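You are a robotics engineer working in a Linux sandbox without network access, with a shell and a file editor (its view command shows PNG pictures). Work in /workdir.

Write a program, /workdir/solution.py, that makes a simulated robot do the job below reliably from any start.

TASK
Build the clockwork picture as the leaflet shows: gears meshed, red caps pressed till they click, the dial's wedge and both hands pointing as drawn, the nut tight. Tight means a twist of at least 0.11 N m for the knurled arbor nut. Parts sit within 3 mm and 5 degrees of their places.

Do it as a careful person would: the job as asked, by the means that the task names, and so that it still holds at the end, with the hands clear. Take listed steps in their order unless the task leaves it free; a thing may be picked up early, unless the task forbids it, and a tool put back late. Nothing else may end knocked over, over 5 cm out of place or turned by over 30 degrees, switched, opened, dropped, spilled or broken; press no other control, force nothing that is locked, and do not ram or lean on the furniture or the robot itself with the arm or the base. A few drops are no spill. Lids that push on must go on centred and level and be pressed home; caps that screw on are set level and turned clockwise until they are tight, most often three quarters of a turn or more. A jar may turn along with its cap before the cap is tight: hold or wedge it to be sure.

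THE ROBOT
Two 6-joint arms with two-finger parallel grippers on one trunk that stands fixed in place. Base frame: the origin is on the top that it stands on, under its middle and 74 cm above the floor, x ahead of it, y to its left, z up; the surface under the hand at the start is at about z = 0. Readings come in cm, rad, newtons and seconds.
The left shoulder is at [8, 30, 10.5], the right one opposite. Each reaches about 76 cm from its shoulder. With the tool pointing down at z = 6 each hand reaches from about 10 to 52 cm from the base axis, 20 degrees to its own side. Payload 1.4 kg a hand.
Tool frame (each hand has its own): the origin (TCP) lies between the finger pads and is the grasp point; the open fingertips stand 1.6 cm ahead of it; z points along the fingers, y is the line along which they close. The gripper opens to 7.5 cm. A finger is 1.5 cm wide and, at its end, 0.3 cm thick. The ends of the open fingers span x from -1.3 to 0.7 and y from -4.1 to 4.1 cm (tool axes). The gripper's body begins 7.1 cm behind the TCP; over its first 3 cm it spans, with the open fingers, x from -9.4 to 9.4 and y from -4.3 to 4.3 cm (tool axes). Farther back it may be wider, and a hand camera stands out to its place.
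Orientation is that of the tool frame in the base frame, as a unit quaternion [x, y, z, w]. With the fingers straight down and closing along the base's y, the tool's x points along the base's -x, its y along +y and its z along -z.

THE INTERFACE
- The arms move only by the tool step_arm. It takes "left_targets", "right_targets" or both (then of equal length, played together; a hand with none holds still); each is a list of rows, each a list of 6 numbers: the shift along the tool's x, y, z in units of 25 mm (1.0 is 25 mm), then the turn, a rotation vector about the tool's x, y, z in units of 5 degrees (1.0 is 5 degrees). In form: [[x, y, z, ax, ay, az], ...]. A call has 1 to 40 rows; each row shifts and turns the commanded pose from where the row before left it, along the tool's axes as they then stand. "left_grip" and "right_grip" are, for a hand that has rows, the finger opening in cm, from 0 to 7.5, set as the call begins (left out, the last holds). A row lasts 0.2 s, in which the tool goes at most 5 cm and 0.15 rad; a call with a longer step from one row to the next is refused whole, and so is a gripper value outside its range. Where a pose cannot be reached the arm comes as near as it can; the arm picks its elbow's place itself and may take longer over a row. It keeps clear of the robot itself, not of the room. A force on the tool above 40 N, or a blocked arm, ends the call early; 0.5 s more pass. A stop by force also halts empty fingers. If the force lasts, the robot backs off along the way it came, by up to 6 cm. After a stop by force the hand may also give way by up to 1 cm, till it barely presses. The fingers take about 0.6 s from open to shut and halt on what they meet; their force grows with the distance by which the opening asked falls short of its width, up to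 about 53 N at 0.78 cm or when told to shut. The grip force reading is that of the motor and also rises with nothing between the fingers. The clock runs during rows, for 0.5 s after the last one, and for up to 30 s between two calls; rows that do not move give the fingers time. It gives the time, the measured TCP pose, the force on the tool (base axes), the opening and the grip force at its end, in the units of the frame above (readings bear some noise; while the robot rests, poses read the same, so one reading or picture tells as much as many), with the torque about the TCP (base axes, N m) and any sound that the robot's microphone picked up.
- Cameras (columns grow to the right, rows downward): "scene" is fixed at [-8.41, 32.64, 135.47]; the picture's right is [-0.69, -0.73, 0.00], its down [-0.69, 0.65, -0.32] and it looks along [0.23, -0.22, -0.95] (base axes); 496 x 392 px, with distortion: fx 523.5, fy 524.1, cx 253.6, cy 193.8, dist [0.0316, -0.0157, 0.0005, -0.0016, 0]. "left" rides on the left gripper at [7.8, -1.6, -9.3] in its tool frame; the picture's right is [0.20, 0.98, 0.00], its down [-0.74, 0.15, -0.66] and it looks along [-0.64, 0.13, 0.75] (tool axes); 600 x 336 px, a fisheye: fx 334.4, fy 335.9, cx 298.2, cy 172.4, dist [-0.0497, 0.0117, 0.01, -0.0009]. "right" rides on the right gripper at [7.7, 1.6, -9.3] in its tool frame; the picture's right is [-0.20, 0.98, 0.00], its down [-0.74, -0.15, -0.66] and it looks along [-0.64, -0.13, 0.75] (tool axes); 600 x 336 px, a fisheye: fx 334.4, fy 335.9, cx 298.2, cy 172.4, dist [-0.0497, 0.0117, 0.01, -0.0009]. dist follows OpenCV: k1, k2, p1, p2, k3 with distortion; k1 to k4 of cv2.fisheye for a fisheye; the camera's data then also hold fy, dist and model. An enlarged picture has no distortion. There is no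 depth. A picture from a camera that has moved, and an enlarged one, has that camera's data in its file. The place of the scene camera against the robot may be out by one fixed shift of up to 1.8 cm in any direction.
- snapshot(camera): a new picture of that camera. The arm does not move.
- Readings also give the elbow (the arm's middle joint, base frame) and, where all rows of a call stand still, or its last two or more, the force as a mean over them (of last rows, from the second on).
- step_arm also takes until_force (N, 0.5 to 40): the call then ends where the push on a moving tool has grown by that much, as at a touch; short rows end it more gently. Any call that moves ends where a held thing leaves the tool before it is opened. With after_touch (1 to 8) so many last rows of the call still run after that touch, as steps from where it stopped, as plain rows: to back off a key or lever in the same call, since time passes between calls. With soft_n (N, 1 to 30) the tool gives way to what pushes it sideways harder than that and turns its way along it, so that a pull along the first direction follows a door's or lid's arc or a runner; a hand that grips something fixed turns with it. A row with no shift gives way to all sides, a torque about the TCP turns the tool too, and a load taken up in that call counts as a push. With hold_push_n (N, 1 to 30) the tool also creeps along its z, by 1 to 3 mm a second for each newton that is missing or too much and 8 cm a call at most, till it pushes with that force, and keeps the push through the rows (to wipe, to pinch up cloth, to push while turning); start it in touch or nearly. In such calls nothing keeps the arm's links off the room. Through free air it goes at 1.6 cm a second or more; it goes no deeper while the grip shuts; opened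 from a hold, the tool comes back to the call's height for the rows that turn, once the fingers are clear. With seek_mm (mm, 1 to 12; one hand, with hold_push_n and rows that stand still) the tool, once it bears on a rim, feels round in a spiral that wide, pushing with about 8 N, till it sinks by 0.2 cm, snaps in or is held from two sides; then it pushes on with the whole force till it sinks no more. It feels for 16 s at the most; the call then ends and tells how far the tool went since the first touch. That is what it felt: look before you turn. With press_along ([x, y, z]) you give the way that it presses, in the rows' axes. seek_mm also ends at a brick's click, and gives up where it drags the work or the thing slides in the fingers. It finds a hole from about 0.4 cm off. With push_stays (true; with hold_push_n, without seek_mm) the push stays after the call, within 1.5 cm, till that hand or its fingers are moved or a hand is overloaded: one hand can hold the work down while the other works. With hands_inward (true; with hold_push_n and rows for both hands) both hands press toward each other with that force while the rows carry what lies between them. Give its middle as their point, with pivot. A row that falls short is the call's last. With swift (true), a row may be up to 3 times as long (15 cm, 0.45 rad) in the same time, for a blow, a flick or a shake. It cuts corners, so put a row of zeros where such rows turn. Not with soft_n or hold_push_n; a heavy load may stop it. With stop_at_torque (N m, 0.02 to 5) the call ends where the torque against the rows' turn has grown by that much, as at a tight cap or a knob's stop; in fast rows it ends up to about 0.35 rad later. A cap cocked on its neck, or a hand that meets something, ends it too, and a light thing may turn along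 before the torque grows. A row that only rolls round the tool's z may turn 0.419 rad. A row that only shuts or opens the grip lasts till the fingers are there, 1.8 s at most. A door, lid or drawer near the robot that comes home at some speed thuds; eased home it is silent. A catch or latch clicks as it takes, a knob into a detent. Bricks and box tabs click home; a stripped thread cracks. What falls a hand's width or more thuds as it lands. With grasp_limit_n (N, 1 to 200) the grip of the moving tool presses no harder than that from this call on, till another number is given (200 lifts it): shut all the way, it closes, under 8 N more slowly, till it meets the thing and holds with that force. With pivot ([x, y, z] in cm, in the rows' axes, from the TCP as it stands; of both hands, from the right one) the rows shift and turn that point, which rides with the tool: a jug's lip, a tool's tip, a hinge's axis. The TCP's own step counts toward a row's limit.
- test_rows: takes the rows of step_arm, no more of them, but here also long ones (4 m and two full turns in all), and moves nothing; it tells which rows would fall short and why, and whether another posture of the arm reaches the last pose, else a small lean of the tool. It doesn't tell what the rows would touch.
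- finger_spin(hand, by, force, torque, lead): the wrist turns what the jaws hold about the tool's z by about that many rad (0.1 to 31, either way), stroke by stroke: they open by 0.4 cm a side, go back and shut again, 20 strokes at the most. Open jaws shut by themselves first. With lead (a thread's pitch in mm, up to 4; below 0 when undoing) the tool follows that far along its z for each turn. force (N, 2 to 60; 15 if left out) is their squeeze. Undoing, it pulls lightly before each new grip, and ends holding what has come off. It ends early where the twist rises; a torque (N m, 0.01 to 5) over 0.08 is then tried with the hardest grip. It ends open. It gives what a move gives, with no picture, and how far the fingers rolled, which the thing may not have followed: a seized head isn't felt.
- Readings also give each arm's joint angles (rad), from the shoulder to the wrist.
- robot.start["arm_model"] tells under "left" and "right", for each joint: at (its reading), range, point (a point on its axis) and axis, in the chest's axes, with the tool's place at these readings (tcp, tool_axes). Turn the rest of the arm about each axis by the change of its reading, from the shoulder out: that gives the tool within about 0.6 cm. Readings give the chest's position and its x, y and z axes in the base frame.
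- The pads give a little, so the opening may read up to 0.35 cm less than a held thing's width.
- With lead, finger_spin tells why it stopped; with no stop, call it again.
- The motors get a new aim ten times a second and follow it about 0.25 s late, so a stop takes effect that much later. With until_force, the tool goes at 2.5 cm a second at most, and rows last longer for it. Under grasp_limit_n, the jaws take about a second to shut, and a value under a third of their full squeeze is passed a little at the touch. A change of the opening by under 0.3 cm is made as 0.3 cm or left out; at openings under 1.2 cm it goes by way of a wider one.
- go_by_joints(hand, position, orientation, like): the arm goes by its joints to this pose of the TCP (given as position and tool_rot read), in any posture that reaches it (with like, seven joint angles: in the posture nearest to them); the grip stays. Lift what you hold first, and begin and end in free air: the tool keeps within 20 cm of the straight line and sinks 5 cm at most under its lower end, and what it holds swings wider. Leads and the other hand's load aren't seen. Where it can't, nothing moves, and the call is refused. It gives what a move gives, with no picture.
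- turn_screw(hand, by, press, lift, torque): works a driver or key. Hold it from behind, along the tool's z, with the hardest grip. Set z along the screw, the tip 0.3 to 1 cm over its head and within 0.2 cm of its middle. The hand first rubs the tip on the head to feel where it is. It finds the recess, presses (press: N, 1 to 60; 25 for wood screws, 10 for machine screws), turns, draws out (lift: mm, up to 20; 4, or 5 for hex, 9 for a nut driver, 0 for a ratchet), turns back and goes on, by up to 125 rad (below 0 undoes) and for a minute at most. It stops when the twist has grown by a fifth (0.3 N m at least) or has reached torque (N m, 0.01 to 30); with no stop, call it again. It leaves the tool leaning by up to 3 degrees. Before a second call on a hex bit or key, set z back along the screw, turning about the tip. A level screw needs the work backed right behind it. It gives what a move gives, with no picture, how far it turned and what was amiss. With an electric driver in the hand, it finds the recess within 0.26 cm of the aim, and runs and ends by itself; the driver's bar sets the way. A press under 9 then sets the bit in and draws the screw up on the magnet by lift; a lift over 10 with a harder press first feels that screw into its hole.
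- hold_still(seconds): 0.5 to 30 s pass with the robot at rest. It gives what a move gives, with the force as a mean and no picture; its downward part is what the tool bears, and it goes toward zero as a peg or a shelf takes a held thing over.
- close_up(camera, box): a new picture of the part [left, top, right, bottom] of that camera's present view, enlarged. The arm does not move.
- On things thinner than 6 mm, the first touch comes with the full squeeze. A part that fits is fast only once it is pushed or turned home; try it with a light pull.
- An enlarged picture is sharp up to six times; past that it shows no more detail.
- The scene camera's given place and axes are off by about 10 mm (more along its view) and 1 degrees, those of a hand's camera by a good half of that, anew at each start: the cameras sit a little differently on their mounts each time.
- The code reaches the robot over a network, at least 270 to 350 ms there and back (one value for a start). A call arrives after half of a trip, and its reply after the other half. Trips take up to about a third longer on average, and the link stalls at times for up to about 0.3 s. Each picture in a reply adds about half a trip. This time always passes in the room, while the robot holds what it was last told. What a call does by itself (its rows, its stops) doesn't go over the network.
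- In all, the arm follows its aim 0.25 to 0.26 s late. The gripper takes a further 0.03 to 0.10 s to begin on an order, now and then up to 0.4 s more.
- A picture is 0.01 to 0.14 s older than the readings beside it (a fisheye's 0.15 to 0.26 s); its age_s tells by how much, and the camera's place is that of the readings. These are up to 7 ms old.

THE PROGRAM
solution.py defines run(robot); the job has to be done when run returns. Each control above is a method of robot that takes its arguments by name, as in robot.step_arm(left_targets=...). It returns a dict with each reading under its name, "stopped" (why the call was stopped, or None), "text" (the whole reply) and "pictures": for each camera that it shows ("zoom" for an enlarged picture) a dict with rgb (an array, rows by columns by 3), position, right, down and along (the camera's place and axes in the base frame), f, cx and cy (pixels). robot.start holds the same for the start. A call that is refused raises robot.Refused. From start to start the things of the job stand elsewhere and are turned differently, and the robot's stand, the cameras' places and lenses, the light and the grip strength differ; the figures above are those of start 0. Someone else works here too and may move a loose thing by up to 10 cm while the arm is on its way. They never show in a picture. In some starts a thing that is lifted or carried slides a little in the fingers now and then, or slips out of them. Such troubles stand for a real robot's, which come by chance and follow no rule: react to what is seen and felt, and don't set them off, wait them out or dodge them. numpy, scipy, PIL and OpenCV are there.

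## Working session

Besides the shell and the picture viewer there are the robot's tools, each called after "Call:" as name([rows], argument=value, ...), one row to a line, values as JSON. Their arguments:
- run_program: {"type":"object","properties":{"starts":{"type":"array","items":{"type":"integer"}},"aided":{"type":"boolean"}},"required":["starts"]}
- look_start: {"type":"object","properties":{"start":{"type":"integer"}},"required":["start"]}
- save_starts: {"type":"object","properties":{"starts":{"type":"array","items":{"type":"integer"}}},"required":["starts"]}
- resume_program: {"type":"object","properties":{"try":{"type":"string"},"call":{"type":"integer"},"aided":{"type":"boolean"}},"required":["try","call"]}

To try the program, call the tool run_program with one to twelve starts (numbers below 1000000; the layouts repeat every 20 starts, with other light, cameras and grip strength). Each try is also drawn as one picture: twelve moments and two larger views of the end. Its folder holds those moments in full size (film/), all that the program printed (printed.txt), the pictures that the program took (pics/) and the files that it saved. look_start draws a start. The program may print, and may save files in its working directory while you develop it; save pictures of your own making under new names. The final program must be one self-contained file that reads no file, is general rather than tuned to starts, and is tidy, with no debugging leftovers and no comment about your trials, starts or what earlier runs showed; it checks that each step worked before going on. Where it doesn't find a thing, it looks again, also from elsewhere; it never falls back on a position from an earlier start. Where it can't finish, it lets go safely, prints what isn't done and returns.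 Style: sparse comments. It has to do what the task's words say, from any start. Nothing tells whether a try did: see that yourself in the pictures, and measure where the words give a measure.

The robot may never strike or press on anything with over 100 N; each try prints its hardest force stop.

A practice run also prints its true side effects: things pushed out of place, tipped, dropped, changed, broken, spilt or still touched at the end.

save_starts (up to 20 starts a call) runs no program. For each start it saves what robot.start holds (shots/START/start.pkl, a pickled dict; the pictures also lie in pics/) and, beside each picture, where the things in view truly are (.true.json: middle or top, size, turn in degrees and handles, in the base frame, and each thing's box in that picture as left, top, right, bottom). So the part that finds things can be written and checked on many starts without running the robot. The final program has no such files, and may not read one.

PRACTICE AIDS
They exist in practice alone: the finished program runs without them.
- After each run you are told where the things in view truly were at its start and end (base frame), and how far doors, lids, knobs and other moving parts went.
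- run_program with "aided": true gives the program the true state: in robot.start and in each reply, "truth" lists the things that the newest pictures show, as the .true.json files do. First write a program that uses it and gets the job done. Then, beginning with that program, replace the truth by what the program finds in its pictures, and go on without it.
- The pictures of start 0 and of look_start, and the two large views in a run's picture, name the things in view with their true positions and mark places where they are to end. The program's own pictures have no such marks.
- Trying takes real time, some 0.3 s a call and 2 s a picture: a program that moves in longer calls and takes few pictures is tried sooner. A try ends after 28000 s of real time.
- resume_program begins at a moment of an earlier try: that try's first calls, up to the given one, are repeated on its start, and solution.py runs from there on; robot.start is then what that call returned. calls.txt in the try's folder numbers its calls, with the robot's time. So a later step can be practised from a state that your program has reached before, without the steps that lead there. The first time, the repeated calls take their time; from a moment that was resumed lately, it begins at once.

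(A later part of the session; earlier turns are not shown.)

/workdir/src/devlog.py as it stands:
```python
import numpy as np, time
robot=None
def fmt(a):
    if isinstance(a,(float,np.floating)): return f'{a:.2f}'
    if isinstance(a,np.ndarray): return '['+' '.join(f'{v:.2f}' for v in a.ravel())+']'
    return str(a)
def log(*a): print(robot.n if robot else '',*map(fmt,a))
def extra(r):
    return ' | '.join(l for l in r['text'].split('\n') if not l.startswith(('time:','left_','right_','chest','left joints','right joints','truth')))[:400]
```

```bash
        """Books a part that has been let go as fitted if it sits in its seat, else as loose."""
        bench, kind = self.bench, part.kind
        slate = bench.sight(arm, slate)
        T = inv(arm.eye) @ part.pose
        view = arm.zoom(apply(T, [0, 0, kind.height / 2]), kind.radius + 0.5)
        found = track(view, kind, T, 0.6, bench.cover(arm, inv(arm.eye) @ slate))
        pose = like(kind, inv(slate) @ arm.eye @ found.T, seat)
        off = inv(seat) @ pose
        log("inspect", kind.name, found.score, found.count, off[:3, 3], rotvec(off[:3, :3]) / DEG)
        if found.score < 0.45 or norm(off[:2, 3]) > 0.2 or abs(off[2, 3]) > 0.2:
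            bench.remember(kind, slate @ pose)
            raise Setback(f"the {kind.name} is not home")
        bench.fitted.append(Part(kind, pose))

    def seats(self, kind, at, height):
        """All poses on the slate in which this part is rightly seated."""
        if kind.pointed:
            yaws = [{DIAL: 0, HOUR: -np.pi / 2, MINUTE: np.pi / 2}[kind]]
        elif kind.large:
            yaw = 0
            for other in self.bench.fitted:
                line = np.array(at) - other.pose[:2, 3]
                if other.kind.large and norm(line) < kind.radius + other.kind.radius:
                    phase = (heading(line) - heading(other.pose[:3, 0])) / other.kind.period
                    yaw = heading(-line) + (phase + 0.5) * kind.period
            yaws = yaw + np.arange(0, 2 * np.pi - 0.01, kind.period)
        else:
            yaws = np.arange(0, 360, 15) * DEG
        return np.array([frame(rot_z(yaw), [*at, height]) for yaw in yaws])

    def install(self, kind, at, height):
        bench, top = self.bench, ARBOR_TOP if at is ARBOR else PIN_TOP
        for attempt in range(5):
            seats, arm = self.seats(kind, at, height), None
            try:
                if not any(p.kind is kind for p in bench.loose):
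                    bench.hunt(kind, self.last_seen.pop(kind, None))
                goal = apply(bench.slate, seats[0, :3, 3])
                part = min((p for p in bench.loose if p.kind is kind), key=lambda p: norm(p.middle - goal))
                arm, direct = self.pick(part, seats)
                if not direct:
                    self.set_down(arm, seats)
                    continue
                slate, seat = (self.screw_on if kind is NUT else self.slide_on)(arm, seats, top)
                self.inspect(arm, self.let_go(arm, 2.5), slate, seat)
                return True
            except Setback as trouble:
                log("SETBACK", trouble)
                for arm in bench.arms:
                    if arm.load:
                        self.set_down(arm, seats)
        return False

    def run(self):
        bench = self.bench
        for arm in bench.arms:
            bench.find_slate(arm)
            bench.survey(arm, KINDS if arm is bench.right else list(GEARS.values()))
        steps = [(GEARS[name], at, 0.075) for name, at in AXLES.items()] + [(CAP, at, 1.7) for at in AXLES.values()]
        steps += [(kind, ARBOR, 0.9 * k) for k, kind in enumerate((DIAL, HOUR, MINUTE, NUT))]
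        for step in steps:
            log("=====", step[0].name)
            if not self.install(*step):
                log("FAILED", step[0].name)
                break
        for arm in bench.arms:
            bench.stand_back(arm)


def like(kind, T, reference):
    """The pose that looks the same as T and is turned most nearly like the reference."""
    R = T[:3, :3].T @ reference[:3, :3]
    turn = np.arctan2(R[1, 0] - R[0, 1], R[0, 0] + R[1, 1])
    return T @ frame(rot_z(kind.period * round(turn / kind.period) if kind.period else turn))


def centred(T):
    """A part's pose in the tool frame once the fingers have closed on it."""
    axis, point = T[:3, 2], apply(T, [0, 0, 0.6])
    return shifted(turned(T, turn_onto(axis, unit(axis * [1, 0, 1])), point), [0, -point[1], 0])
EOF
cat > solution.py <<'EOF'
import sys; sys.path[:0]=['/workdir','/workdir/src']
from tape import Tape
import devlog
from job import *
def run(robot):
    sys.stdout=open('log.txt','w',buffering=1)
    devlog.robot=robot=Tape(robot)
    Job(robot).run()
EOF
cat > o_plan.py <<'EOF'
from o_cue import *
from job import *
import devlog
KN={v:[k for k in KINDS if k.name==n][0] for n,v in NAME.items()}
R=Replay('009_start105'); J=Job(R); B=J.bench; T=R.calls[-1][2]['truth']+R.start['truth']
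B.slate=frame(rot_z(-173*DEG),[26.6,.8,1.6])
for a,n,_ in wides('009_start105'): B.floor.update(Overview(a).floor())
for t in T:
    if t['name'] in KN:
        k=KN[t['name']]; Rm=rot_z(t['yaw']*DEG)@rot([t['tilt']*DEG,0,0]); B.remember(k,frame(Rm,t['centre']-Rm[:,2]*k.height/2))
for p in list(B.loose):
    at=AXLES['brass'] if p.kind is CAP else AXLES[p.kind.name.split()[0]] if 'gear' in p.kind.name else ARBOR
    seats=J.seats(p.kind,at,1); t=time.time(); arm,hold,d=J.planner.choose(p,seats); print('   ',round(time.time()-t,2),round(p.tilt/DEG),arm.chain.polar(p.pose@hold).round(2),round(angle(hold[:3,2],-UP)/DEG))
    if not d:
        p.in_hand=inv(hold); t=time.time(); J.planner.halfway(arm,p,seats); print('   ',round(time.time()-t,2))
EOF
python o_plan.py 2>&1 | tail -50
```

```text
 choose brass gear [(158, 'l', False), (98, 'l', True)]
    0.1 7 [ 4.111e+01  2.900e-01  2.770e+00  1.600e+00 -1.100e-01 -4.000e-02] 0
 choose silver gear [(60, 'l', False), (1, 'l', True)]
    0.08 0 [17.46  0.49  2.38  0.45  0.    0.  ] 0
 choose copper gear [(63, 'l', False), (3, 'l', True), (77, 'r', False), (20, 'r', True)]
    0.13 11 [26.94 -0.33  2.85 -0.81  0.16  0.11] 0
 choose black gear [(63, 'l', False), (3, 'l', True)]
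    0.07 17 [34.51  0.53  2.71  0.28  0.13 -0.27] 0
 choose blue gear [(60, 'l', False), (0, 'l', True)]
    0.07 0 [23.86  0.17  2.98 -0.13  0.    0.  ] 0
 choose dial [(83, 'l', False), (60, 'r', False), (2, 'r', True)]
    0.12 0 [32.99  0.43  2.45 -1.5   0.    0.  ] 0
 choose hour hand [(61, 'r', False), (3, 'r', True)]
    0.08 0 [22.76  0.06  2.5   1.77  0.    0.  ] 0
 choose minute hand [(61, 'r', False), (16, 'r', True)]
    0.07 0 [34.2   0.17  2.5   1.91  0.    0.  ] 0
 choose cap [(64, 'l', False), (5, 'l', True), (66, 'r', False), (9, 'r', True)]
    0.18 30 [49.07 -1.2   2.    0.31  0.16 -0.5 ] 0
 choose cap [(61, 'r', False), (4, 'r', True)]
    0.14 0 [39.23  0.15  1.85  1.32  0.    0.  ] 0
 choose cap [(61, 'r', False), (4, 'r', True)]
    0.12 0 [34.63 -0.15  2.45 -1.16  0.    0.  ] 0
 choose cap [(61, 'r', False), (4, 'r', True)]
    0.14 0 [42.2   0.38  1.85  1.07  0.    0.  ] 0
 choose cap [(143, 'r', False)]
    0.06 90 [ 3.258e+01 -3.400e-01  1.920e+00 -1.460e+00  1.700e-01  2.000e-02] 80
 halfway 80.00 False 1395 82.19 [22.88 -1.20 1.92 -1.54 0.17 0.01]
    0.52
 choose nut [(60, 'r', False), (0, 'r', True)]
    0.04 0 [27.18 -0.11  2.52  0.21  0.    0.  ] 0
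```

```bash
cd /workdir && wc -l src/*.py solution.py && cat solution.py && cat src/geo.py src/parts.py
```

```text
  196 src/arm.py
  194 src/bench.py
    9 src/devlog.py
  264 src/fit.py
   82 src/geo.py
  268 src/job.py
  148 src/parts.py
  174 src/plan.py
  141 src/search.py
    8 solution.py
 1484 total
import sys; sys.path[:0]=['/workdir','/workdir/src']
from tape import Tape
import devlog
from job import *
def run(robot):
    sys.stdout=open('log.txt','w',buffering=1)
    devlog.robot=robot=Tape(robot)
    Job(robot).run()
import cv2
from devlog import log, extra
import numpy as np
from scipy.spatial import ConvexHull
from scipy.spatial.transform import Rotation

UP = np.array([0.0, 0.0, 1.0])
DOWN = np.diag([-1.0, 1.0, -1.0])
DEG = np.pi / 180
norm = np.linalg.norm


def unit(v):
    return v / (norm(v, axis=-1, keepdims=True) + 1e-12)


def wrap(a, period=2 * np.pi):
    return (a + period / 2) % period - period / 2


def rot(v):
    return cv2.Rodrigues(np.asarray(v, float))[0]


def rotvec(R):
    return Rotation.from_matrix(R).as_rotvec()


def rot_z(a):
    return rot([0, 0, a])


def angle(a, b):
    return np.arctan2(norm(np.cross(a, b)), a @ b)


def turn_onto(a, b):
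    axis = np.cross(a, b)
    if norm(axis) < 1e-9:
        axis = np.cross(a, [0.6, 0.8, 0.0])
    return rot(unit(axis) * angle(a, b))


def frame(R=None, p=(0, 0, 0)):
    T = np.eye(4)
    if R is not None:
        T[:3, :3] = R
    T[:3, 3] = p
    return T


def inv(T):
    return frame(T[:3, :3].T, -T[:3, :3].T @ T[:3, 3])


def apply(T, X):
    return np.asarray(X, float) @ T[:3, :3].T + T[:3, 3]


def shifted(T, d):
    return frame(T[:3, :3], T[:3, 3] + d)


def turned(T, R, about):
    return frame(R @ T[:3, :3], about + R @ (T[:3, 3] - about))


def gap(A, B):
    return norm(A[:3, 3] - B[:3, 3]), norm(rotvec(A[:3, :3].T @ B[:3, :3]))


def heading(v):
    return np.arctan2(v[1], v[0])


def ring(r, n, phase=0.0):
    a = phase + np.arange(n) * 2 * np.pi / n
    return r * np.c_[np.cos(a), np.sin(a)]


def box(w, h, at=(0, 0)):
    return np.array([[-w, -h], [w, -h], [w, h], [-w, h]]) / 2 + at
from fit import *

# Lengths are in cm. The slate's frame lies in its painted face, x toward the arbor's end, y toward 12 o'clock.
SLATE_TOP = 1.6
FACE = (25.8, 15.805)
AXLES = {"brass": (-8.996, -1.196), "silver": (-4.797, -4.141), "copper": (-1.325, -1.230),
         "black": (2.645, 0.214), "blue": (5.453, -2.313)}
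ARBOR = (9.196, 4.300)
PIN_TOP, ARBOR_TOP = 2.44, 3.6
MOSAICS = {
    (-12.150, 7.193): ".x.x.xx...xxxxx x.x.x.xxx..xxx. xx.xxxxxxxxxxxx xx.xxxx..xxxxxx .xxx.xxxxxxxxxx",
    (-3.381, -4.975): "xx.x.xxx ..xxx... xx.xxxx.",
    (5.387, -2.129): "..x.x.xxxx .xxxxxxxxx xxxx.xxx.. xxxxxxxxxx x.xx.xxxx. xx..xx.xxx ...xxxx.xx",
}
LIGHTER = unit(np.ones(3))
GREENER = unit(np.array([-1.0, 1.0, 0.0]))
TIP = 1.6


def slate_shape(detailed):
    shape = Shape()
    shape.outline(box(*FACE), 0, step=0.2, colour=GREENER, wall=False, trim=0.1)
    if not detailed:
        return shape.done()
    for (x, y), pattern in MOSAICS.items():
        for j, row in enumerate(pattern.split()):
            for i in (i for i, mark in enumerate(row) if mark == "x"):
                shape.outline(box(0.489, 0.503, (x + 0.6965 * i, y - 0.7126 * j)), 0, step=0.5, colour=LIGHTER,
                              wall=False)
    layers = [(box(0.8, 0.8, ARBOR), 2.5), (ring(0.25, 20) + ARBOR, ARBOR_TOP)]
    shape.corners(box(0.8, 0.8, ARBOR), 0.1, 2.5, step=0.2)
    for at in map(np.array, AXLES.values()):
        shape.circle(0.7, 0.075, at, step=0.2)
        shape.barrel(0.4, 0.2, 1.6, at)
        shape.barrel(0.25, 1.8, 2.3, at)
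        layers += [(ring(0.4, 20) + at, 1.6), (ring(0.25, 20) + at, 2.4)]
    shape.solid(layers, 13)
    return shape.done()


def finger_shape(opening):
    shape = Shape()
    for s in (-1, 1):
        y = s * opening / 2
        shape.line([0.55, y, TIP], [-0.57, y, TIP], 0.06)
        shape.line([-0.57, y, TIP], [-1.83, y - 0.035 * s, -0.4], 0.1)
        shape.line([0.60, y + 0.303 * s, 1.5], [0.53, y + 0.69 * s, -0.5], 0.08)
        shape.line([0.52, y + 0.752 * s, -0.9], [0.45, y + 1.62 * s, -2.9], 0.12)
    return shape.done()


def finger_hulls(side):
    """One finger, with its inner face in the plane y = 0, as two convex pieces."""
    levels = [(TIP, -0.57, 0.32), (-0.9, -2.2, 0.78), (-7.2, -7.0, 3.6)]
    slices = [[(x, y * side, z) for x in (back, 0.6) for y in (0, thick)] for z, back, thick in levels]
    return [hull(np.array(a + b)) for a, b in zip(slices, slices[1:])]


FINGERS = {side: finger_hulls(side) for side in (-1, 1)}
PALM = prism(box(11.0, 13.0, (-3.5, 0)), -25.0, -6.8)


class Kind:
    """A sort of part, with its origin in the middle of its underside.

    The fingertips take it at height tip, where it is width wide; its looks repeat after a turn by period.
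    """

    def __init__(self, name, shape, solids, colour, radius, height, width, tip, period):
        self.name, self.shape, self.solids, self.colour = name, shape.done(), solids, colour
        self.radius, self.height, self.width, self.tip, self.period = radius, height, width, tip, period
        self.large = width > 3 or height > 1.5
        self.pointed = period > np.pi


def gear(name, teeth, colour, spoked=False):
    flank = [(0.15 * teeth + r, w) for r, w in ((-0.353, 0.251), (-0.132, 0.234), (0.038, 0.192), (0.256, 0.068))]
    tooth = np.array([(np.sqrt(r * r - w * w), s * w) for s in (-1, 1) for r, w in flank[::-s]])
    poly = np.vstack([tooth @ rot_z(2 * np.pi * k / teeth)[:2, :2].T for k in range(teeth)])
    radius, rim = flank[-1][0], 0.15 * teeth - 0.79
    shape = Shape()
    shape.outline(poly, 0.6, step=0.15)
    shape.outline(poly, 0, face=-1, step=0.3)
    shape.circle(0.9, 1.6, step=0.08)
    shape.circle(0.425, 1.6, hole=True, step=0.08)
    shape.barrel(0.9, 0.6, 1.6)
    if spoked:
        shape.circle(rim, 0.6, hole=True, step=0.2)
    shape.solid([(poly, 0.6)] + [(ring(rim, 40), 0)] * spoked + [(ring(0.9, 40), 1.6)], radius)
    solids = [prism(ring(radius + 0.1, 12), 0, 0.6), prism(ring(0.95, 8), 0.6, 1.6)]
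    return Kind(name + " gear", shape, solids, colour, radius, 1.6, 1.8, 0.78, 2 * np.pi / teeth)


def cap():
    shape = Shape()
    shape.lathe([(0, 0), (0.797, 0), (0.797, 1.1), (0.5, 1.318), (0, 1.395)])
    shape.circle(0.28, 0, face=-1, hole=True, step=0.06)
    return Kind("cap", shape, [prism(ring(0.85, 8), 0, 1.35)], "red", 0.8, 1.4, 1.6, 0.25, 0)


def dial():
    shape = Shape()
    shape.circle(2.88, 0.915, step=0.15)
    shape.circle(2.9, 0, face=-1, step=0.2)
    shape.barrel(2.9, 0, 0.9)
    shape.outline(box(0.87, 0.87)[::-1], 0.915, trim=0.05)
    for k in range(1, 12):
        mark = box(0.13, 0.4, (0, 2.5)) if k % 3 else box(0.25, 0.65, (0, 2.376))
        shape.outline(mark @ rot_z(k * np.pi / 6)[:2, :2].T, 0.915, step=0.14, colour=-LIGHTER, wall=False)
    wedge = np.array([[0, 1.78], [0.433, 2.69], [-0.433, 2.69]])
    shape.outline(wedge, 0.915, step=0.05, colour=-LIGHTER, wall=False, trim=0.05)
    shape.solid([(ring(2.9, 60), 0.9)], 2.9)
    return Kind("dial", shape, [prism(ring(3.0, 12), 0, 0.9)], "pale", 2.9, 0.9, 5.8, 0.2, 2 * np.pi)


def hand(name, colour, flank):
    blade = np.array([(s * x, y) for s in (1, -1) for x, y in flank[::s]])
    shape = Shape()
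    shape.circle(0.88, 0.91, step=0.08)
    shape.circle(0.9, 0, face=-1, step=0.08)
    shape.barrel(0.9, 0, 0.88)
    shape.outline(box(0.878, 0.878)[::-1], 0.91, step=0.07, trim=0.04)
    shape.outline(blade, 0.213, step=0.08)
    shape.outline(blade, 0.01, face=-1, step=0.1)
    shape.solid([(blade, 0.21), (ring(0.93, 60), 0.86)], 2.8)
    solids = [prism(ring(0.95, 8), 0, 0.9), prism(blade, 0, 0.22)]
    return Kind(name, shape, solids, colour, flank[-1][1], 0.9, 1.8, 0.25, 2 * np.pi)


def nut():
    poly = ring(1.25, 12, np.pi / 12)
    shape = Shape()
    shape.outline(poly, 1.2, step=0.1)
    shape.outline(poly, 0.3, face=-1, step=0.1)
    shape.corners(poly, 0.3, 1.2, step=0.25)
    shape.circle(0.28, 1.2, hole=True, step=0.06)
    shape.solid([(poly, 1.2)], 1.25)
    return Kind("nut", shape, [prism(poly, 0, 1.2)], "yellow", 1.25, 1.2, 2.41, 0.32, np.pi / 6)


SLATE, SLATE_BORDER = slate_shape(True), slate_shape(False)
GEARS = {"brass": gear("brass", 22, "yellow", True), "silver": gear("silver", 12, "pale"),
         "copper": gear("copper", 18, "copper", True), "black": gear("black", 10, "dark"),
         "blue": gear("blue", 15, "blue")}
CAP, DIAL, NUT = cap(), dial(), nut()
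HOUR = hand("hour hand", "dark", [(0.244, 0.88), (0.516, 1.5), (0.01, 2.3)])
MINUTE = hand("minute hand", "blue", [(0.208, 0.88), (0.266, 1.8), (0.01, 2.755)])
KINDS = [*GEARS.values(), CAP, DIAL, HOUR, MINUTE, NUT]
```

```bash
cd /workdir && cat src/arm.py
```

```text
from parts import *

REAL_JOINTS = [0, 1, 3, 4, 5, 6]
STILL = [0.0] * 6
WIDE = [75, 0, 525, 168]


class Setback(Exception):
    """A step did not work out."""


class Chain:
    """Kinematics of one arm; all methods also take stacks of poses."""

    def __init__(self, start, side):
        model, chest = start["arm_model"][side], np.array(start["chest position"])
        self.at, self.range, axes, points = (np.array(model[key], float)[REAL_JOINTS]
                                             for key in ("at", "range", "axis", "point"))
        self.axes, self.points = unit(axes), points + chest
        self.base = self.points[0] * [1, 1, 0]
        self.home = frame(Rotation.from_matrix(np.array(model["tool_axes"]).T).as_matrix(), model["tcp"] + chest)
        self.twists = np.zeros((6, 4, 4))
        self.twists[:, :3, :3] = np.cross(np.eye(3), self.axes[:, None])
        self.twists[:, :3, 3] = np.cross(self.points, self.axes)

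    def forward(self, q):
        T, screws = np.eye(4), []
        for i, twist in enumerate(self.twists):
            a = (q[..., i] - self.at[i])[..., None, None]
            T = T @ (np.eye(4) + np.sin(a) * twist + (1 - np.cos(a)) * (twist @ twist))
            screws.append((T[..., :3, :3] @ self.axes[i], T[..., :3, :3] @ self.points[i] + T[..., :3, 3]))
        T = T @ self.home
        return T, np.stack([np.concatenate([np.cross(w, T[..., :3, 3] - p), 20 * w], -1) for w, p in screws], -1)

    def solve(self, T):
        """Joint angles for the poses T and how far (rad) they stay inside their ranges."""
        azimuth = np.arctan2(T[..., 1, 3] - self.base[1], T[..., 0, 3] - self.base[0])
        yaw = np.arctan2(-T[..., 0, 1] - T[..., 1, 0], T[..., 1, 1] - T[..., 0, 0])
        q = self.at + azimuth[..., None] * np.eye(6)[0] * self.axes[0, 2]
        q[..., 5] += wrap(yaw - azimuth) * np.sign(self.axes[5, 2])
        for _ in range(14):
            now, J = self.forward(q)
            spin = 10 * np.cross(now[..., :3, :3], T[..., :3, :3], axis=-2).sum(-1)
            error = np.concatenate([T[..., :3, 3] - now[..., :3, 3], spin], -1)[..., None]
            Jt = np.swapaxes(J, -1, -2)
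            step = np.linalg.solve(Jt @ J + 0.2 * np.eye(6), Jt @ error)[..., 0]
            q = q + step / np.maximum(1, np.abs(step).max(-1, keepdims=True) / 0.5)
            if np.abs(error).max() < 1e-3:
                break
        slack = np.minimum(q - self.range[:, 0], self.range[:, 1] - q).min(-1)
        return q, np.where(np.abs(error).max((-1, -2)) < 0.02, slack, -1.0)

    def polar(self, T):
        """A pose as radius, azimuth, height, roll and two leans about the arm's own base."""
        p = T[:3, 3] - self.base
        M = rot_z(-heading(p)) @ T[:3, :3] @ DOWN
        lean = turn_onto(UP, M[:, 2])
        return np.r_[norm(p[:2]), heading(p), p[2], heading(lean.T @ M[:, 0]), rotvec(lean)[:2]]

    def pose(self, radius, azimuth, height, roll=0.0, lean_x=0.0, lean_y=0.0):
        R = rot_z(azimuth)
        return frame(R @ rot([lean_x, lean_y, 0]) @ rot_z(roll) @ DOWN, self.base + R @ [radius, 0, height])


class Arm:
    def __init__(self, robot, side):
        self.robot, self.side = robot, side
        self.chain = Chain(robot.start, side)
        self.offsets = np.zeros(6)
        self.note(robot.start)
        self.lens = lens = robot.start["pictures"][side]
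        axes = Rotation.from_matrix(np.c_[lens["right"], lens["down"], lens["along"]]).as_matrix()
        self.mount = inv(self.reading) @ frame(axes, lens["position"])
        self.load, self.measured = None, False

    def note(self, reply):
        value = {key[len(self.side) + 1:]: v for key, v in reply.items() if key.startswith(self.side + "_")}
        self.reading = frame(Rotation.from_quat(value["tool_rot"]).as_matrix(), value["position"])
        self.joints = np.array(value["joint angles"])[REAL_JOINTS]
        self.opening = value["opening"]
        self.force = np.array(value.get("mean force", value["contact_force"]))
        self.reply = reply
        self.tool = self.corrected(self.offsets)
        return reply

    def corrected(self, offsets):
        """The tool's pose if each joint truly stands off its reading by these offsets."""
        read, true = self.chain.forward(np.array([self.joints, self.joints + offsets]))[0]
        return true @ inv(read) @ self.reading

    @property
    def eye(self):
        return self.tool @ self.mount

    def slack(self, T):
        q, slack = self.chain.solve(T)
        q = q - self.offsets
        inside = np.minimum(q - self.chain.range[:, 0], self.chain.range[:, 1] - q).min(-1)
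        return np.where(slack > -1, inside, -1.0)

    def raised(self, T, height):
        """The pose T at another height, leaning outward as far as the joints need."""
        radius, azimuth, _, roll, lean_x, lean_y = self.chain.polar(T)
        poses = np.array([self.chain.pose(radius + max(0, 15 - radius) * min(1, k / 4), azimuth, height, roll,
                                          lean_x * (1 - k / 16), lean_y - 3 * k * DEG) for k in range(16)])
        return poses[np.minimum(self.slack(poses), 0.04).argmax()]

    def travel(self, *stops, height, **options):
        """Goes up to the height, across, and down through the stops."""
        up = [self.raised(self.tool, height)] if self.tool[2, 3] < height - 0.3 else []
        return self.move(*up, self.raised(stops[0], max(height, stops[0][2, 3])), *stops, **options)

    def rows(self, stops, stride=3.0):
        """Rows through the given tool poses, on arcs round the base."""
        path = [self.tool]
        for T in stops:
            a, b = self.chain.polar(path[-1]), self.chain.polar(T)
            d = b - a
            length = norm([d[0], d[1] * max(a[0], b[0]), d[2]])
            n = int(max(length / stride, (abs(d[1] + d[3]) + norm(d[4:])) / 0.11)) + 1
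            path += [self.chain.pose(*(a + d * k / n)) for k in range(1, n + 1)]
        path = np.array(path)
        q, slack = self.chain.solve(path)
        known = np.flatnonzero(slack > -1)
        fixes = self.chain.forward(q - self.offsets)[0] @ np.linalg.inv(self.chain.forward(q)[0])
        fixes = fixes[known[np.abs(known - np.arange(len(path))[:, None]).argmin(axis=1)]]
        path = fixes @ path
        steps = np.linalg.inv(path[:-1]) @ path[1:]
        return np.c_[steps[:, :3, 3] / 2.5, rotvec(steps[:, :3, :3]) / (5 * DEG)].tolist()

    def step(self, rows, grip=None, **options):
        if grip is not None:
            options[self.side + "_grip"] = float(grip)
        self.note(self.robot.step_arm(**{self.side + "_targets": rows}, **options))
        log("   step", self.side, len(rows), self.tool[:3, 3], "F", self.force, self.opening, self.reply["stopped"] or "", extra(self.reply))
        return self.reply

    def move(self, *stops, grip=None, stride=3.0, **options):
        rows = self.rows(stops, stride) + [STILL]
        for k in range(0, len(rows), 40):
            if self.step(rows[k:k + 40], grip, **options)["stopped"]:
                return False
        return True

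    def settle(self, T, within=0.05, tries=4, **options):
        """Nudges the tool until its readings show it at T."""
        for _ in range(tries):
            shift, turn = gap(self.tool, T)
            if shift < within and turn < max(0.5 * DEG, 0.1 * within) or not self.move(T, **options):
                break

    def grip(self, opening, **options):
        self.step([STILL] * 4, opening, **options)

    def solids(self, load=True):
        """The gripper, and what it holds, in the camera frame."""
        tool = inv(self.mount)
        out = [(tool, PALM)] + [(tool @ frame(p=(0, side * self.opening / 2, 0)), piece)
                                for side, pieces in FINGERS.items() for piece in pieces]
        if load and self.load:
            out += [(tool @ self.load.in_hand, piece) for piece in self.load.kind.solids]
        return out

    def pixels(self, P):
        """Where points in the camera frame lie in the fisheye picture."""
        off = norm(P[..., :2], axis=-1, keepdims=True)
        a = np.arctan2(off, P[..., 2:])
        a = a * np.polyval([*self.lens["dist"][::-1], 1], a * a)
        return P[..., :2] / (off + 1e-9) * a * [self.lens["f"], self.lens["fy"]] + [self.lens["cx"], self.lens["cy"]]

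    def sees(self, P, margin=12):
        uv = self.pixels(P)
        return ((uv > margin) & (uv < np.array(self.lens["rgb"].shape[1::-1]) - margin)).all(-1)

    def picture(self, frame_box):
        return View(self.robot.close_up(camera=self.side, box=[float(v) for v in frame_box])["pictures"]["zoom"])

    def zoom(self, P, radius):
        """A picture of a ball about the point P of the camera frame."""
        size = np.array(self.lens["rgb"].shape[1::-1])
        half = np.clip(self.lens["f"] * np.arctan(radius / norm(P)), 52, size[1] / 2 - 1)
        middle = np.clip(self.pixels(P), half, size - half)
        return self.picture([*(middle - half), *(middle + half)])

    def find_fingers(self):
        """Corrects the camera's place on the gripper from a picture of the open fingers."""
        view, shape, given = self.picture([150, 100, 450, 230]), finger_shape(self.opening), inv(self.mount)
        edges = EdgeMap(view, 3)
        seeds = sorted((edges.search(shape, shifted(given, [0, 0, dz]), 1.5) for dz in np.arange(-1.5, 1.6, 0.2)),
                       key=lambda f: -f.score)
        prior = given, np.diag([1, 1, 1, 3e4, 3e4, 3e4])
        best = max((fit([view], shape, seed.T, (8, 5, 4, 3), prior=prior) for seed in seeds[:4]), key=lambda f: f.score)
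        log("fingers", best.score, (inv(best.T) - self.mount)[:3, 3])
        if best.score > 0.65:
            self.mount = inv(best.T)
        return best.score > 0.65
```

```bash
cd /workdir && cat src/job.py
```

```text
from plan import *


class Dropped(Setback):
    """The part is no longer in the hand."""


class Job:
    def __init__(self, robot):
        self.robot = robot
        self.bench = Bench(robot)
        self.planner = Planner(self.bench)
        self.last_seen = {}

    def look_at(self, arm, part, afresh):
        """Measures a loose part again; it may have been moved."""
        bench, kind, eye = self.bench, part.kind, arm.eye
        view = arm.zoom(apply(inv(eye), part.middle), kind.radius + (1.5 if afresh else 0.6))
        hidden = screen(arm.solids())
        found = track(view, kind, inv(eye) @ part.pose, 1.5 if afresh else 0.5, hidden)
        if found.score < 0.7 or afresh and kind is CAP:
            found = max(found, locate(view, kind, eye, part.middle, 2 if afresh else 1, hidden, 0.7), key=lambda f: f.score)
        seen = Part(kind, eye @ found.T)
        log("look", kind.name, found.score, found.count, seen.middle, seen.middle - part.middle, seen.tilt / DEG)
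        bench.loose.remove(part)
        self.last_seen[kind] = part.middle
        if found.score < GOOD or found.count < 35 or bench.is_fitted(seen):
            raise Setback(f"the {kind.name} is not where it was")
        return bench.remember(kind, like(kind, seen.pose, part.pose))

    def pick(self, part, seats):
        kind = part.kind
        arm, hold, direct = self.planner.choose(part, seats)
        for _ in range(4):
            self.bench.make_way(arm)
            over = part.pose @ hold @ frame(p=(0, 0, -4.0))
            arm.travel(arm.raised(over, over[2, 3]), height=EMPTY_HEIGHT, grip=opening_for(kind))
            before, part = part, self.look_at(arm, part, True)
            other, hold, direct = self.planner.choose(part, seats)
            if other is arm and gap(arm.tool, part.pose @ hold)[1] < 30 * DEG and norm(part.middle - before.middle) < 2:
                break
            arm = other
        else:
            raise Setback(f"no grasp on the {kind.name} was settled")
        near = part.pose @ hold @ frame(p=(0, 0, -1.7))
        arm.move(near @ frame(p=(0, 0, -0.5)), near, stride=1.5)
        before, part = part, self.look_at(arm, part, False)
        if gap(part.pose, before.pose)[0] > 0.8 or angle(part.pose[:3, 2], before.pose[:3, 2]) > 10 * DEG:
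            raise Setback(f"the {kind.name} has moved")
        grasp = part.pose @ hold
        arm.move(grasp @ frame(p=(0, 0, -1.2)), grasp, stride=0.5)
        arm.settle(grasp, 0.07, 3)
        log("grasp miss", apply(inv(grasp), arm.tool[:3, 3]), gap(grasp, arm.tool)[1] / DEG)
        part.in_hand = centred(inv(arm.tool) @ part.pose)
        arm.grip(0)
        self.bench.loose.remove(part)
        arm.load = part
        self.check_grip(arm)
        arm.move(arm.tool @ frame(p=(0, 0, -1.8)), stride=0.8)
        self.check_load(arm)
        return arm, direct

    def check_grip(self, arm):
        part = arm.load
        part.pose = arm.tool @ part.in_hand
        if arm.opening < min(part.kind.width, 1.6) - 0.9:
            arm.load, self.last_seen[part.kind] = None, part.middle
            raise Dropped(f"the {part.kind.name} left the fingers")

    def check_load(self, arm):
        """Measures how the part sits in the fingers."""
        self.check_grip(arm)
        part, hidden = arm.load, screen(arm.solids(False))
        kind, T = part.kind, inv(arm.mount) @ part.in_hand
        view = arm.zoom(apply(T, [0, 0, kind.height / 2]), kind.radius + 0.4)
        found = track(view, kind, T, 0.6, hidden)
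        if found.score < 0.65:
            edges = view.edge_map(T[2, 3])
            seeds = [edges.search(kind.shape, turned(shifted(T, d * unit(T[:3, 3])), rot(a * DEG * arm.mount[1, :3]),
                                                     apply(T, [0, 0, kind.tip + 0.4])) @ frame(rot_z(b * DEG)), 1, hidden)
                     for a in (-24, -16, -8, 0, 8, 16, 24) for b in (-8, 0, 8) for d in (-0.5, 0, 0.5)]
            found = max(found, refine(view, kind, seeds, hidden, 5), key=lambda f: f.score)
        now = like(kind, arm.mount @ found.T, part.in_hand)
        log("load", kind.name, found.score, found.count, now[:3, 3], "d", (now - part.in_hand)[:3, 3], rotvec(now[:3, :3] @ part.in_hand[:3, :3].T) / DEG, "axis", now[:2, 2] / DEG)
        if found.score < 0.45:
            raise Setback(f"the {kind.name} is not seen in the fingers")
        part.in_hand, part.pose = now, arm.tool @ now

    def carry(self, arm, *stops):
        for _ in range(3):
            arrived = arm.travel(*stops, height=CARRY_HEIGHT)
            self.check_grip(arm)
            if arrived:
                return
        raise Setback("the arm is blocked")

    def let_go(self, arm, lift):
        part = arm.load
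        part.pose, arm.load = arm.tool @ part.in_hand, None
        arm.grip(min(7.5, part.kind.width + 1.0))
        away = shifted(arm.tool, UP * lift)
        arm.move(shifted(arm.tool, UP * 1.2), arm.raised(away, away[2, 3]), stride=1.0)
        return part

    def set_down(self, arm, seats):
        """Sets the held part on a free place, to be taken again."""
        part, there = arm.load, None
        for _ in range(4):
            T = self.planner.halfway(arm, part, seats)
            if there is not None and norm(T[:2, 3] - there[:2, 3]) < 1.5:
                break
            there = T
            self.carry(arm, arm.raised(T, CARRY_HEIGHT))
            self.bench.floor.update(Overview(arm).floor())
        self.check_load(arm)
        self.carry(arm, shifted(T, UP * 2.5), shifted(T, UP * 1.2))
        arm.move(shifted(T, UP * -0.4), stride=0.2, until_force=8)
        self.check_grip(arm)
        self.let_go(arm, 2.5)
        up = part.pose[:3, 2]
        rest = UP if part.tilt < 45 * DEG else -UP if part.tilt > 135 * DEG else unit(up * [1, 1, 0])
        self.bench.remember(part.kind, turned(part.pose, turn_onto(up, rest), part.middle))

    def off_seat(self, arm, slate, seat):
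        """The held part's pose in the frame of its seat."""
        off = inv(slate @ seat) @ arm.tool @ arm.load.in_hand
        log("off", off[:3, 3], rotvec(off[:3, :3]) / DEG)
        return off

    def line_up(self, arm, seats, top):
        """Brings the held part over its pin; gives the slate's pose and the seat that suits the arm."""
        bench, part = self.bench, arm.load
        costs = self.planner.seatings(arm, part.kind, seats, inv(part.in_hand)[None])[0]
        if costs.min() >= NO_WAY:
            raise Setback(f"the {part.kind.name} cannot be seated as it is held")
        seat, slate = seats[costs.argmin()], None
        rise = top - seat[2, 3]
        over = bench.slate @ shifted(seat, UP * (rise + 1.0)) @ inv(part.in_hand)
        self.carry(arm, arm.raised(over, over[2, 3]))
        for _ in range(6):
            slate = bench.sight(arm, slate)
            self.check_load(arm)
            off = self.off_seat(arm, slate, seat)
            close = norm(off[:2, 3]) < 0.12 and off[2, 3] < rise + 0.6 and norm(rotvec(off[:3, :3])) < 1.5 * DEG
            target = slate @ shifted(seat, UP * (rise + 0.3)) @ inv(part.in_hand)
            if norm(off[:2, 3]) > 1:
                self.carry(arm, shifted(target, UP * 0.5))
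            arm.settle(target, 0.03, 4 if close else 2)
            self.check_grip(arm)
            if close:
                return slate, seat
        raise Setback(f"the {part.kind.name} does not line up")

    def slide_on(self, arm, seats, top):
        slate, seat = self.line_up(arm, seats, top)
        part = arm.load
        self.off_seat(arm, slate, seat)
        arm.move(shifted(arm.tool, -slate[:3, 2] * (self.off_seat(arm, slate, seat)[2, 3] + 0.1)), stride=0.25, until_force=14)
        self.off_seat(arm, slate, seat)
        slate = self.bench.sight(arm, slate)
        self.check_load(arm)
        off = self.off_seat(arm, slate, seat)
        if off[2, 3] > 0.15 or part.kind is CAP:
            down = (-slate[:3, 2] @ arm.tool[:3, :3]).tolist()
            arm.step([STILL] * 10, hold_push_n=28 if part.kind is CAP else 10, seek_mm=2, press_along=down)
            slate = self.bench.sight(arm, slate)
            self.check_load(arm)
            off = self.off_seat(arm, slate, seat)
        return slate, seat

    def screw_on(self, arm, seats, top):
        slate, seat = self.line_up(arm, seats, top)
        arm.move(shifted(arm.tool, -slate[:3, 2] * 0.6), stride=0.15, until_force=6)
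        arm.step([STILL] * 8, hold_push_n=5)
        self.off_seat(arm, slate, seat)
        for _ in range(4):
            arm.note(self.robot.finger_spin(hand=arm.side, by=12, force=25, torque=0.16, lead=0.8))
            log("spin", arm.tool[:3, 3], arm.force, arm.opening, arm.reply["stopped"], extra(arm.reply))
            slate = self.bench.sight(arm, slate)
            arm.load.in_hand = inv(arm.tool) @ slate @ shifted(seat, UP * self.off_seat(arm, slate, seat)[2, 3])
            found = locate(arm.zoom(apply(inv(arm.mount), arm.load.in_hand[:3, 3]), 1.8), NUT, arm.eye,
                           apply(arm.tool @ arm.load.in_hand, [0, 0, 0.6]), 0.6, screen(arm.solids(False)))
            arm.load.in_hand = arm.mount @ found.T
            log("nut", found.score)
            self.off_seat(arm, slate, seat)
        return slate, seat

    def inspect(self, arm, part, slate, seat):
        """Books a part that has been let go as fitted if it sits in its seat, else as loose."""
        bench, kind = self.bench, part.kind
        slate = bench.sight(arm, slate)
        T = inv(arm.eye) @ part.pose
        view = arm.zoom(apply(T, [0, 0, kind.height / 2]), kind.radius + 0.5)
        found = track(view, kind, T, 0.6, bench.cover(arm, inv(arm.eye) @ slate))
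        pose = like(kind, inv(slate) @ arm.eye @ found.T, seat)
        off = inv(seat) @ pose
        log("inspect", kind.name, found.score, found.count, off[:3, 3], rotvec(off[:3, :3]) / DEG)
        if found.score < 0.45 or norm(off[:2, 3]) > 0.2 or abs(off[2, 3]) > 0.2:
            bench.remember(kind, slate @ pose)
            raise Setback(f"the {kind.name} is not home")
        bench.fitted.append(Part(kind, pose))

    def seats(self, kind, at, height):
        """All poses on the slate in which this part is rightly seated."""
        if kind.pointed:
            yaws = [{DIAL: 0, HOUR: -np.pi / 2, MINUTE: np.pi / 2}[kind]]
        elif kind.large:
            yaw = 0
            for other in self.bench.fitted:
                line = np.array(at) - other.pose[:2, 3]
                if other.kind.large and norm(line) < kind.radius + other.kind.radius:
                    phase = (heading(line) - heading(other.pose[:3, 0])) / other.kind.period
                    yaw = heading(-line) + (phase + 0.5) * kind.period
            yaws = yaw + np.arange(0, 2 * np.pi - 0.01, kind.period)
        else:
            yaws = np.arange(0, 360, 15) * DEG
        return np.array([frame(rot_z(yaw), [*at, height]) for yaw in yaws])

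    def install(self, kind, at, height):
        bench, top = self.bench, ARBOR_TOP if at is ARBOR else PIN_TOP
        for attempt in range(5):
            seats, arm = self.seats(kind, at, height), None
            try:
                if not any(p.kind is kind for p in bench.loose):
                    bench.hunt(kind, self.last_seen.pop(kind, None))
                goal = apply(bench.slate, seats[0, :3, 3])
                part = min((p for p in bench.loose if p.kind is kind), key=lambda p: norm(p.middle - goal))
                arm, direct = self.pick(part, seats)
                if not direct:
                    self.set_down(arm, seats)
                    continue
                slate, seat = (self.screw_on if kind is NUT else self.slide_on)(arm, seats, top)
                self.inspect(arm, self.let_go(arm, 2.5), slate, seat)
                return True
            except Setback as trouble:
                log("SETBACK", trouble)
                for arm in bench.arms:
                    if arm.load:
                        self.set_down(arm, seats)
        return False

    def run(self):
        bench = self.bench
        for arm in bench.arms:
            bench.find_slate(arm)
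            bench.survey(arm, KINDS if arm is bench.right else list(GEARS.values()))
        steps = [(GEARS[name], at, 0.075) for name, at in AXLES.items()] + [(CAP, at, 1.7) for at in AXLES.values()]
        steps += [(kind, ARBOR, 0.9 * k) for k, kind in enumerate((DIAL, HOUR, MINUTE, NUT))]
        for step in steps:
            log("=====", step[0].name)
            if not self.install(*step):
                log("FAILED", step[0].name)
                break
        for arm in bench.arms:
            bench.stand_back(arm)


def like(kind, T, reference):
    """The pose that looks the same as T and is turned most nearly like the reference."""
    R = T[:3, :3].T @ reference[:3, :3]
    turn = np.arctan2(R[1, 0] - R[0, 1], R[0, 0] + R[1, 1])
    return T @ frame(rot_z(kind.period * round(turn / kind.period) if kind.period else turn))


def centred(T):
    """A part's pose in the tool frame once the fingers have closed on it."""
    axis, point = T[:3, 2], apply(T, [0, 0, 0.6])
    return shifted(turned(T, turn_onto(axis, unit(axis * [1, 0, 1])), point), [0, -point[1], 0])
```

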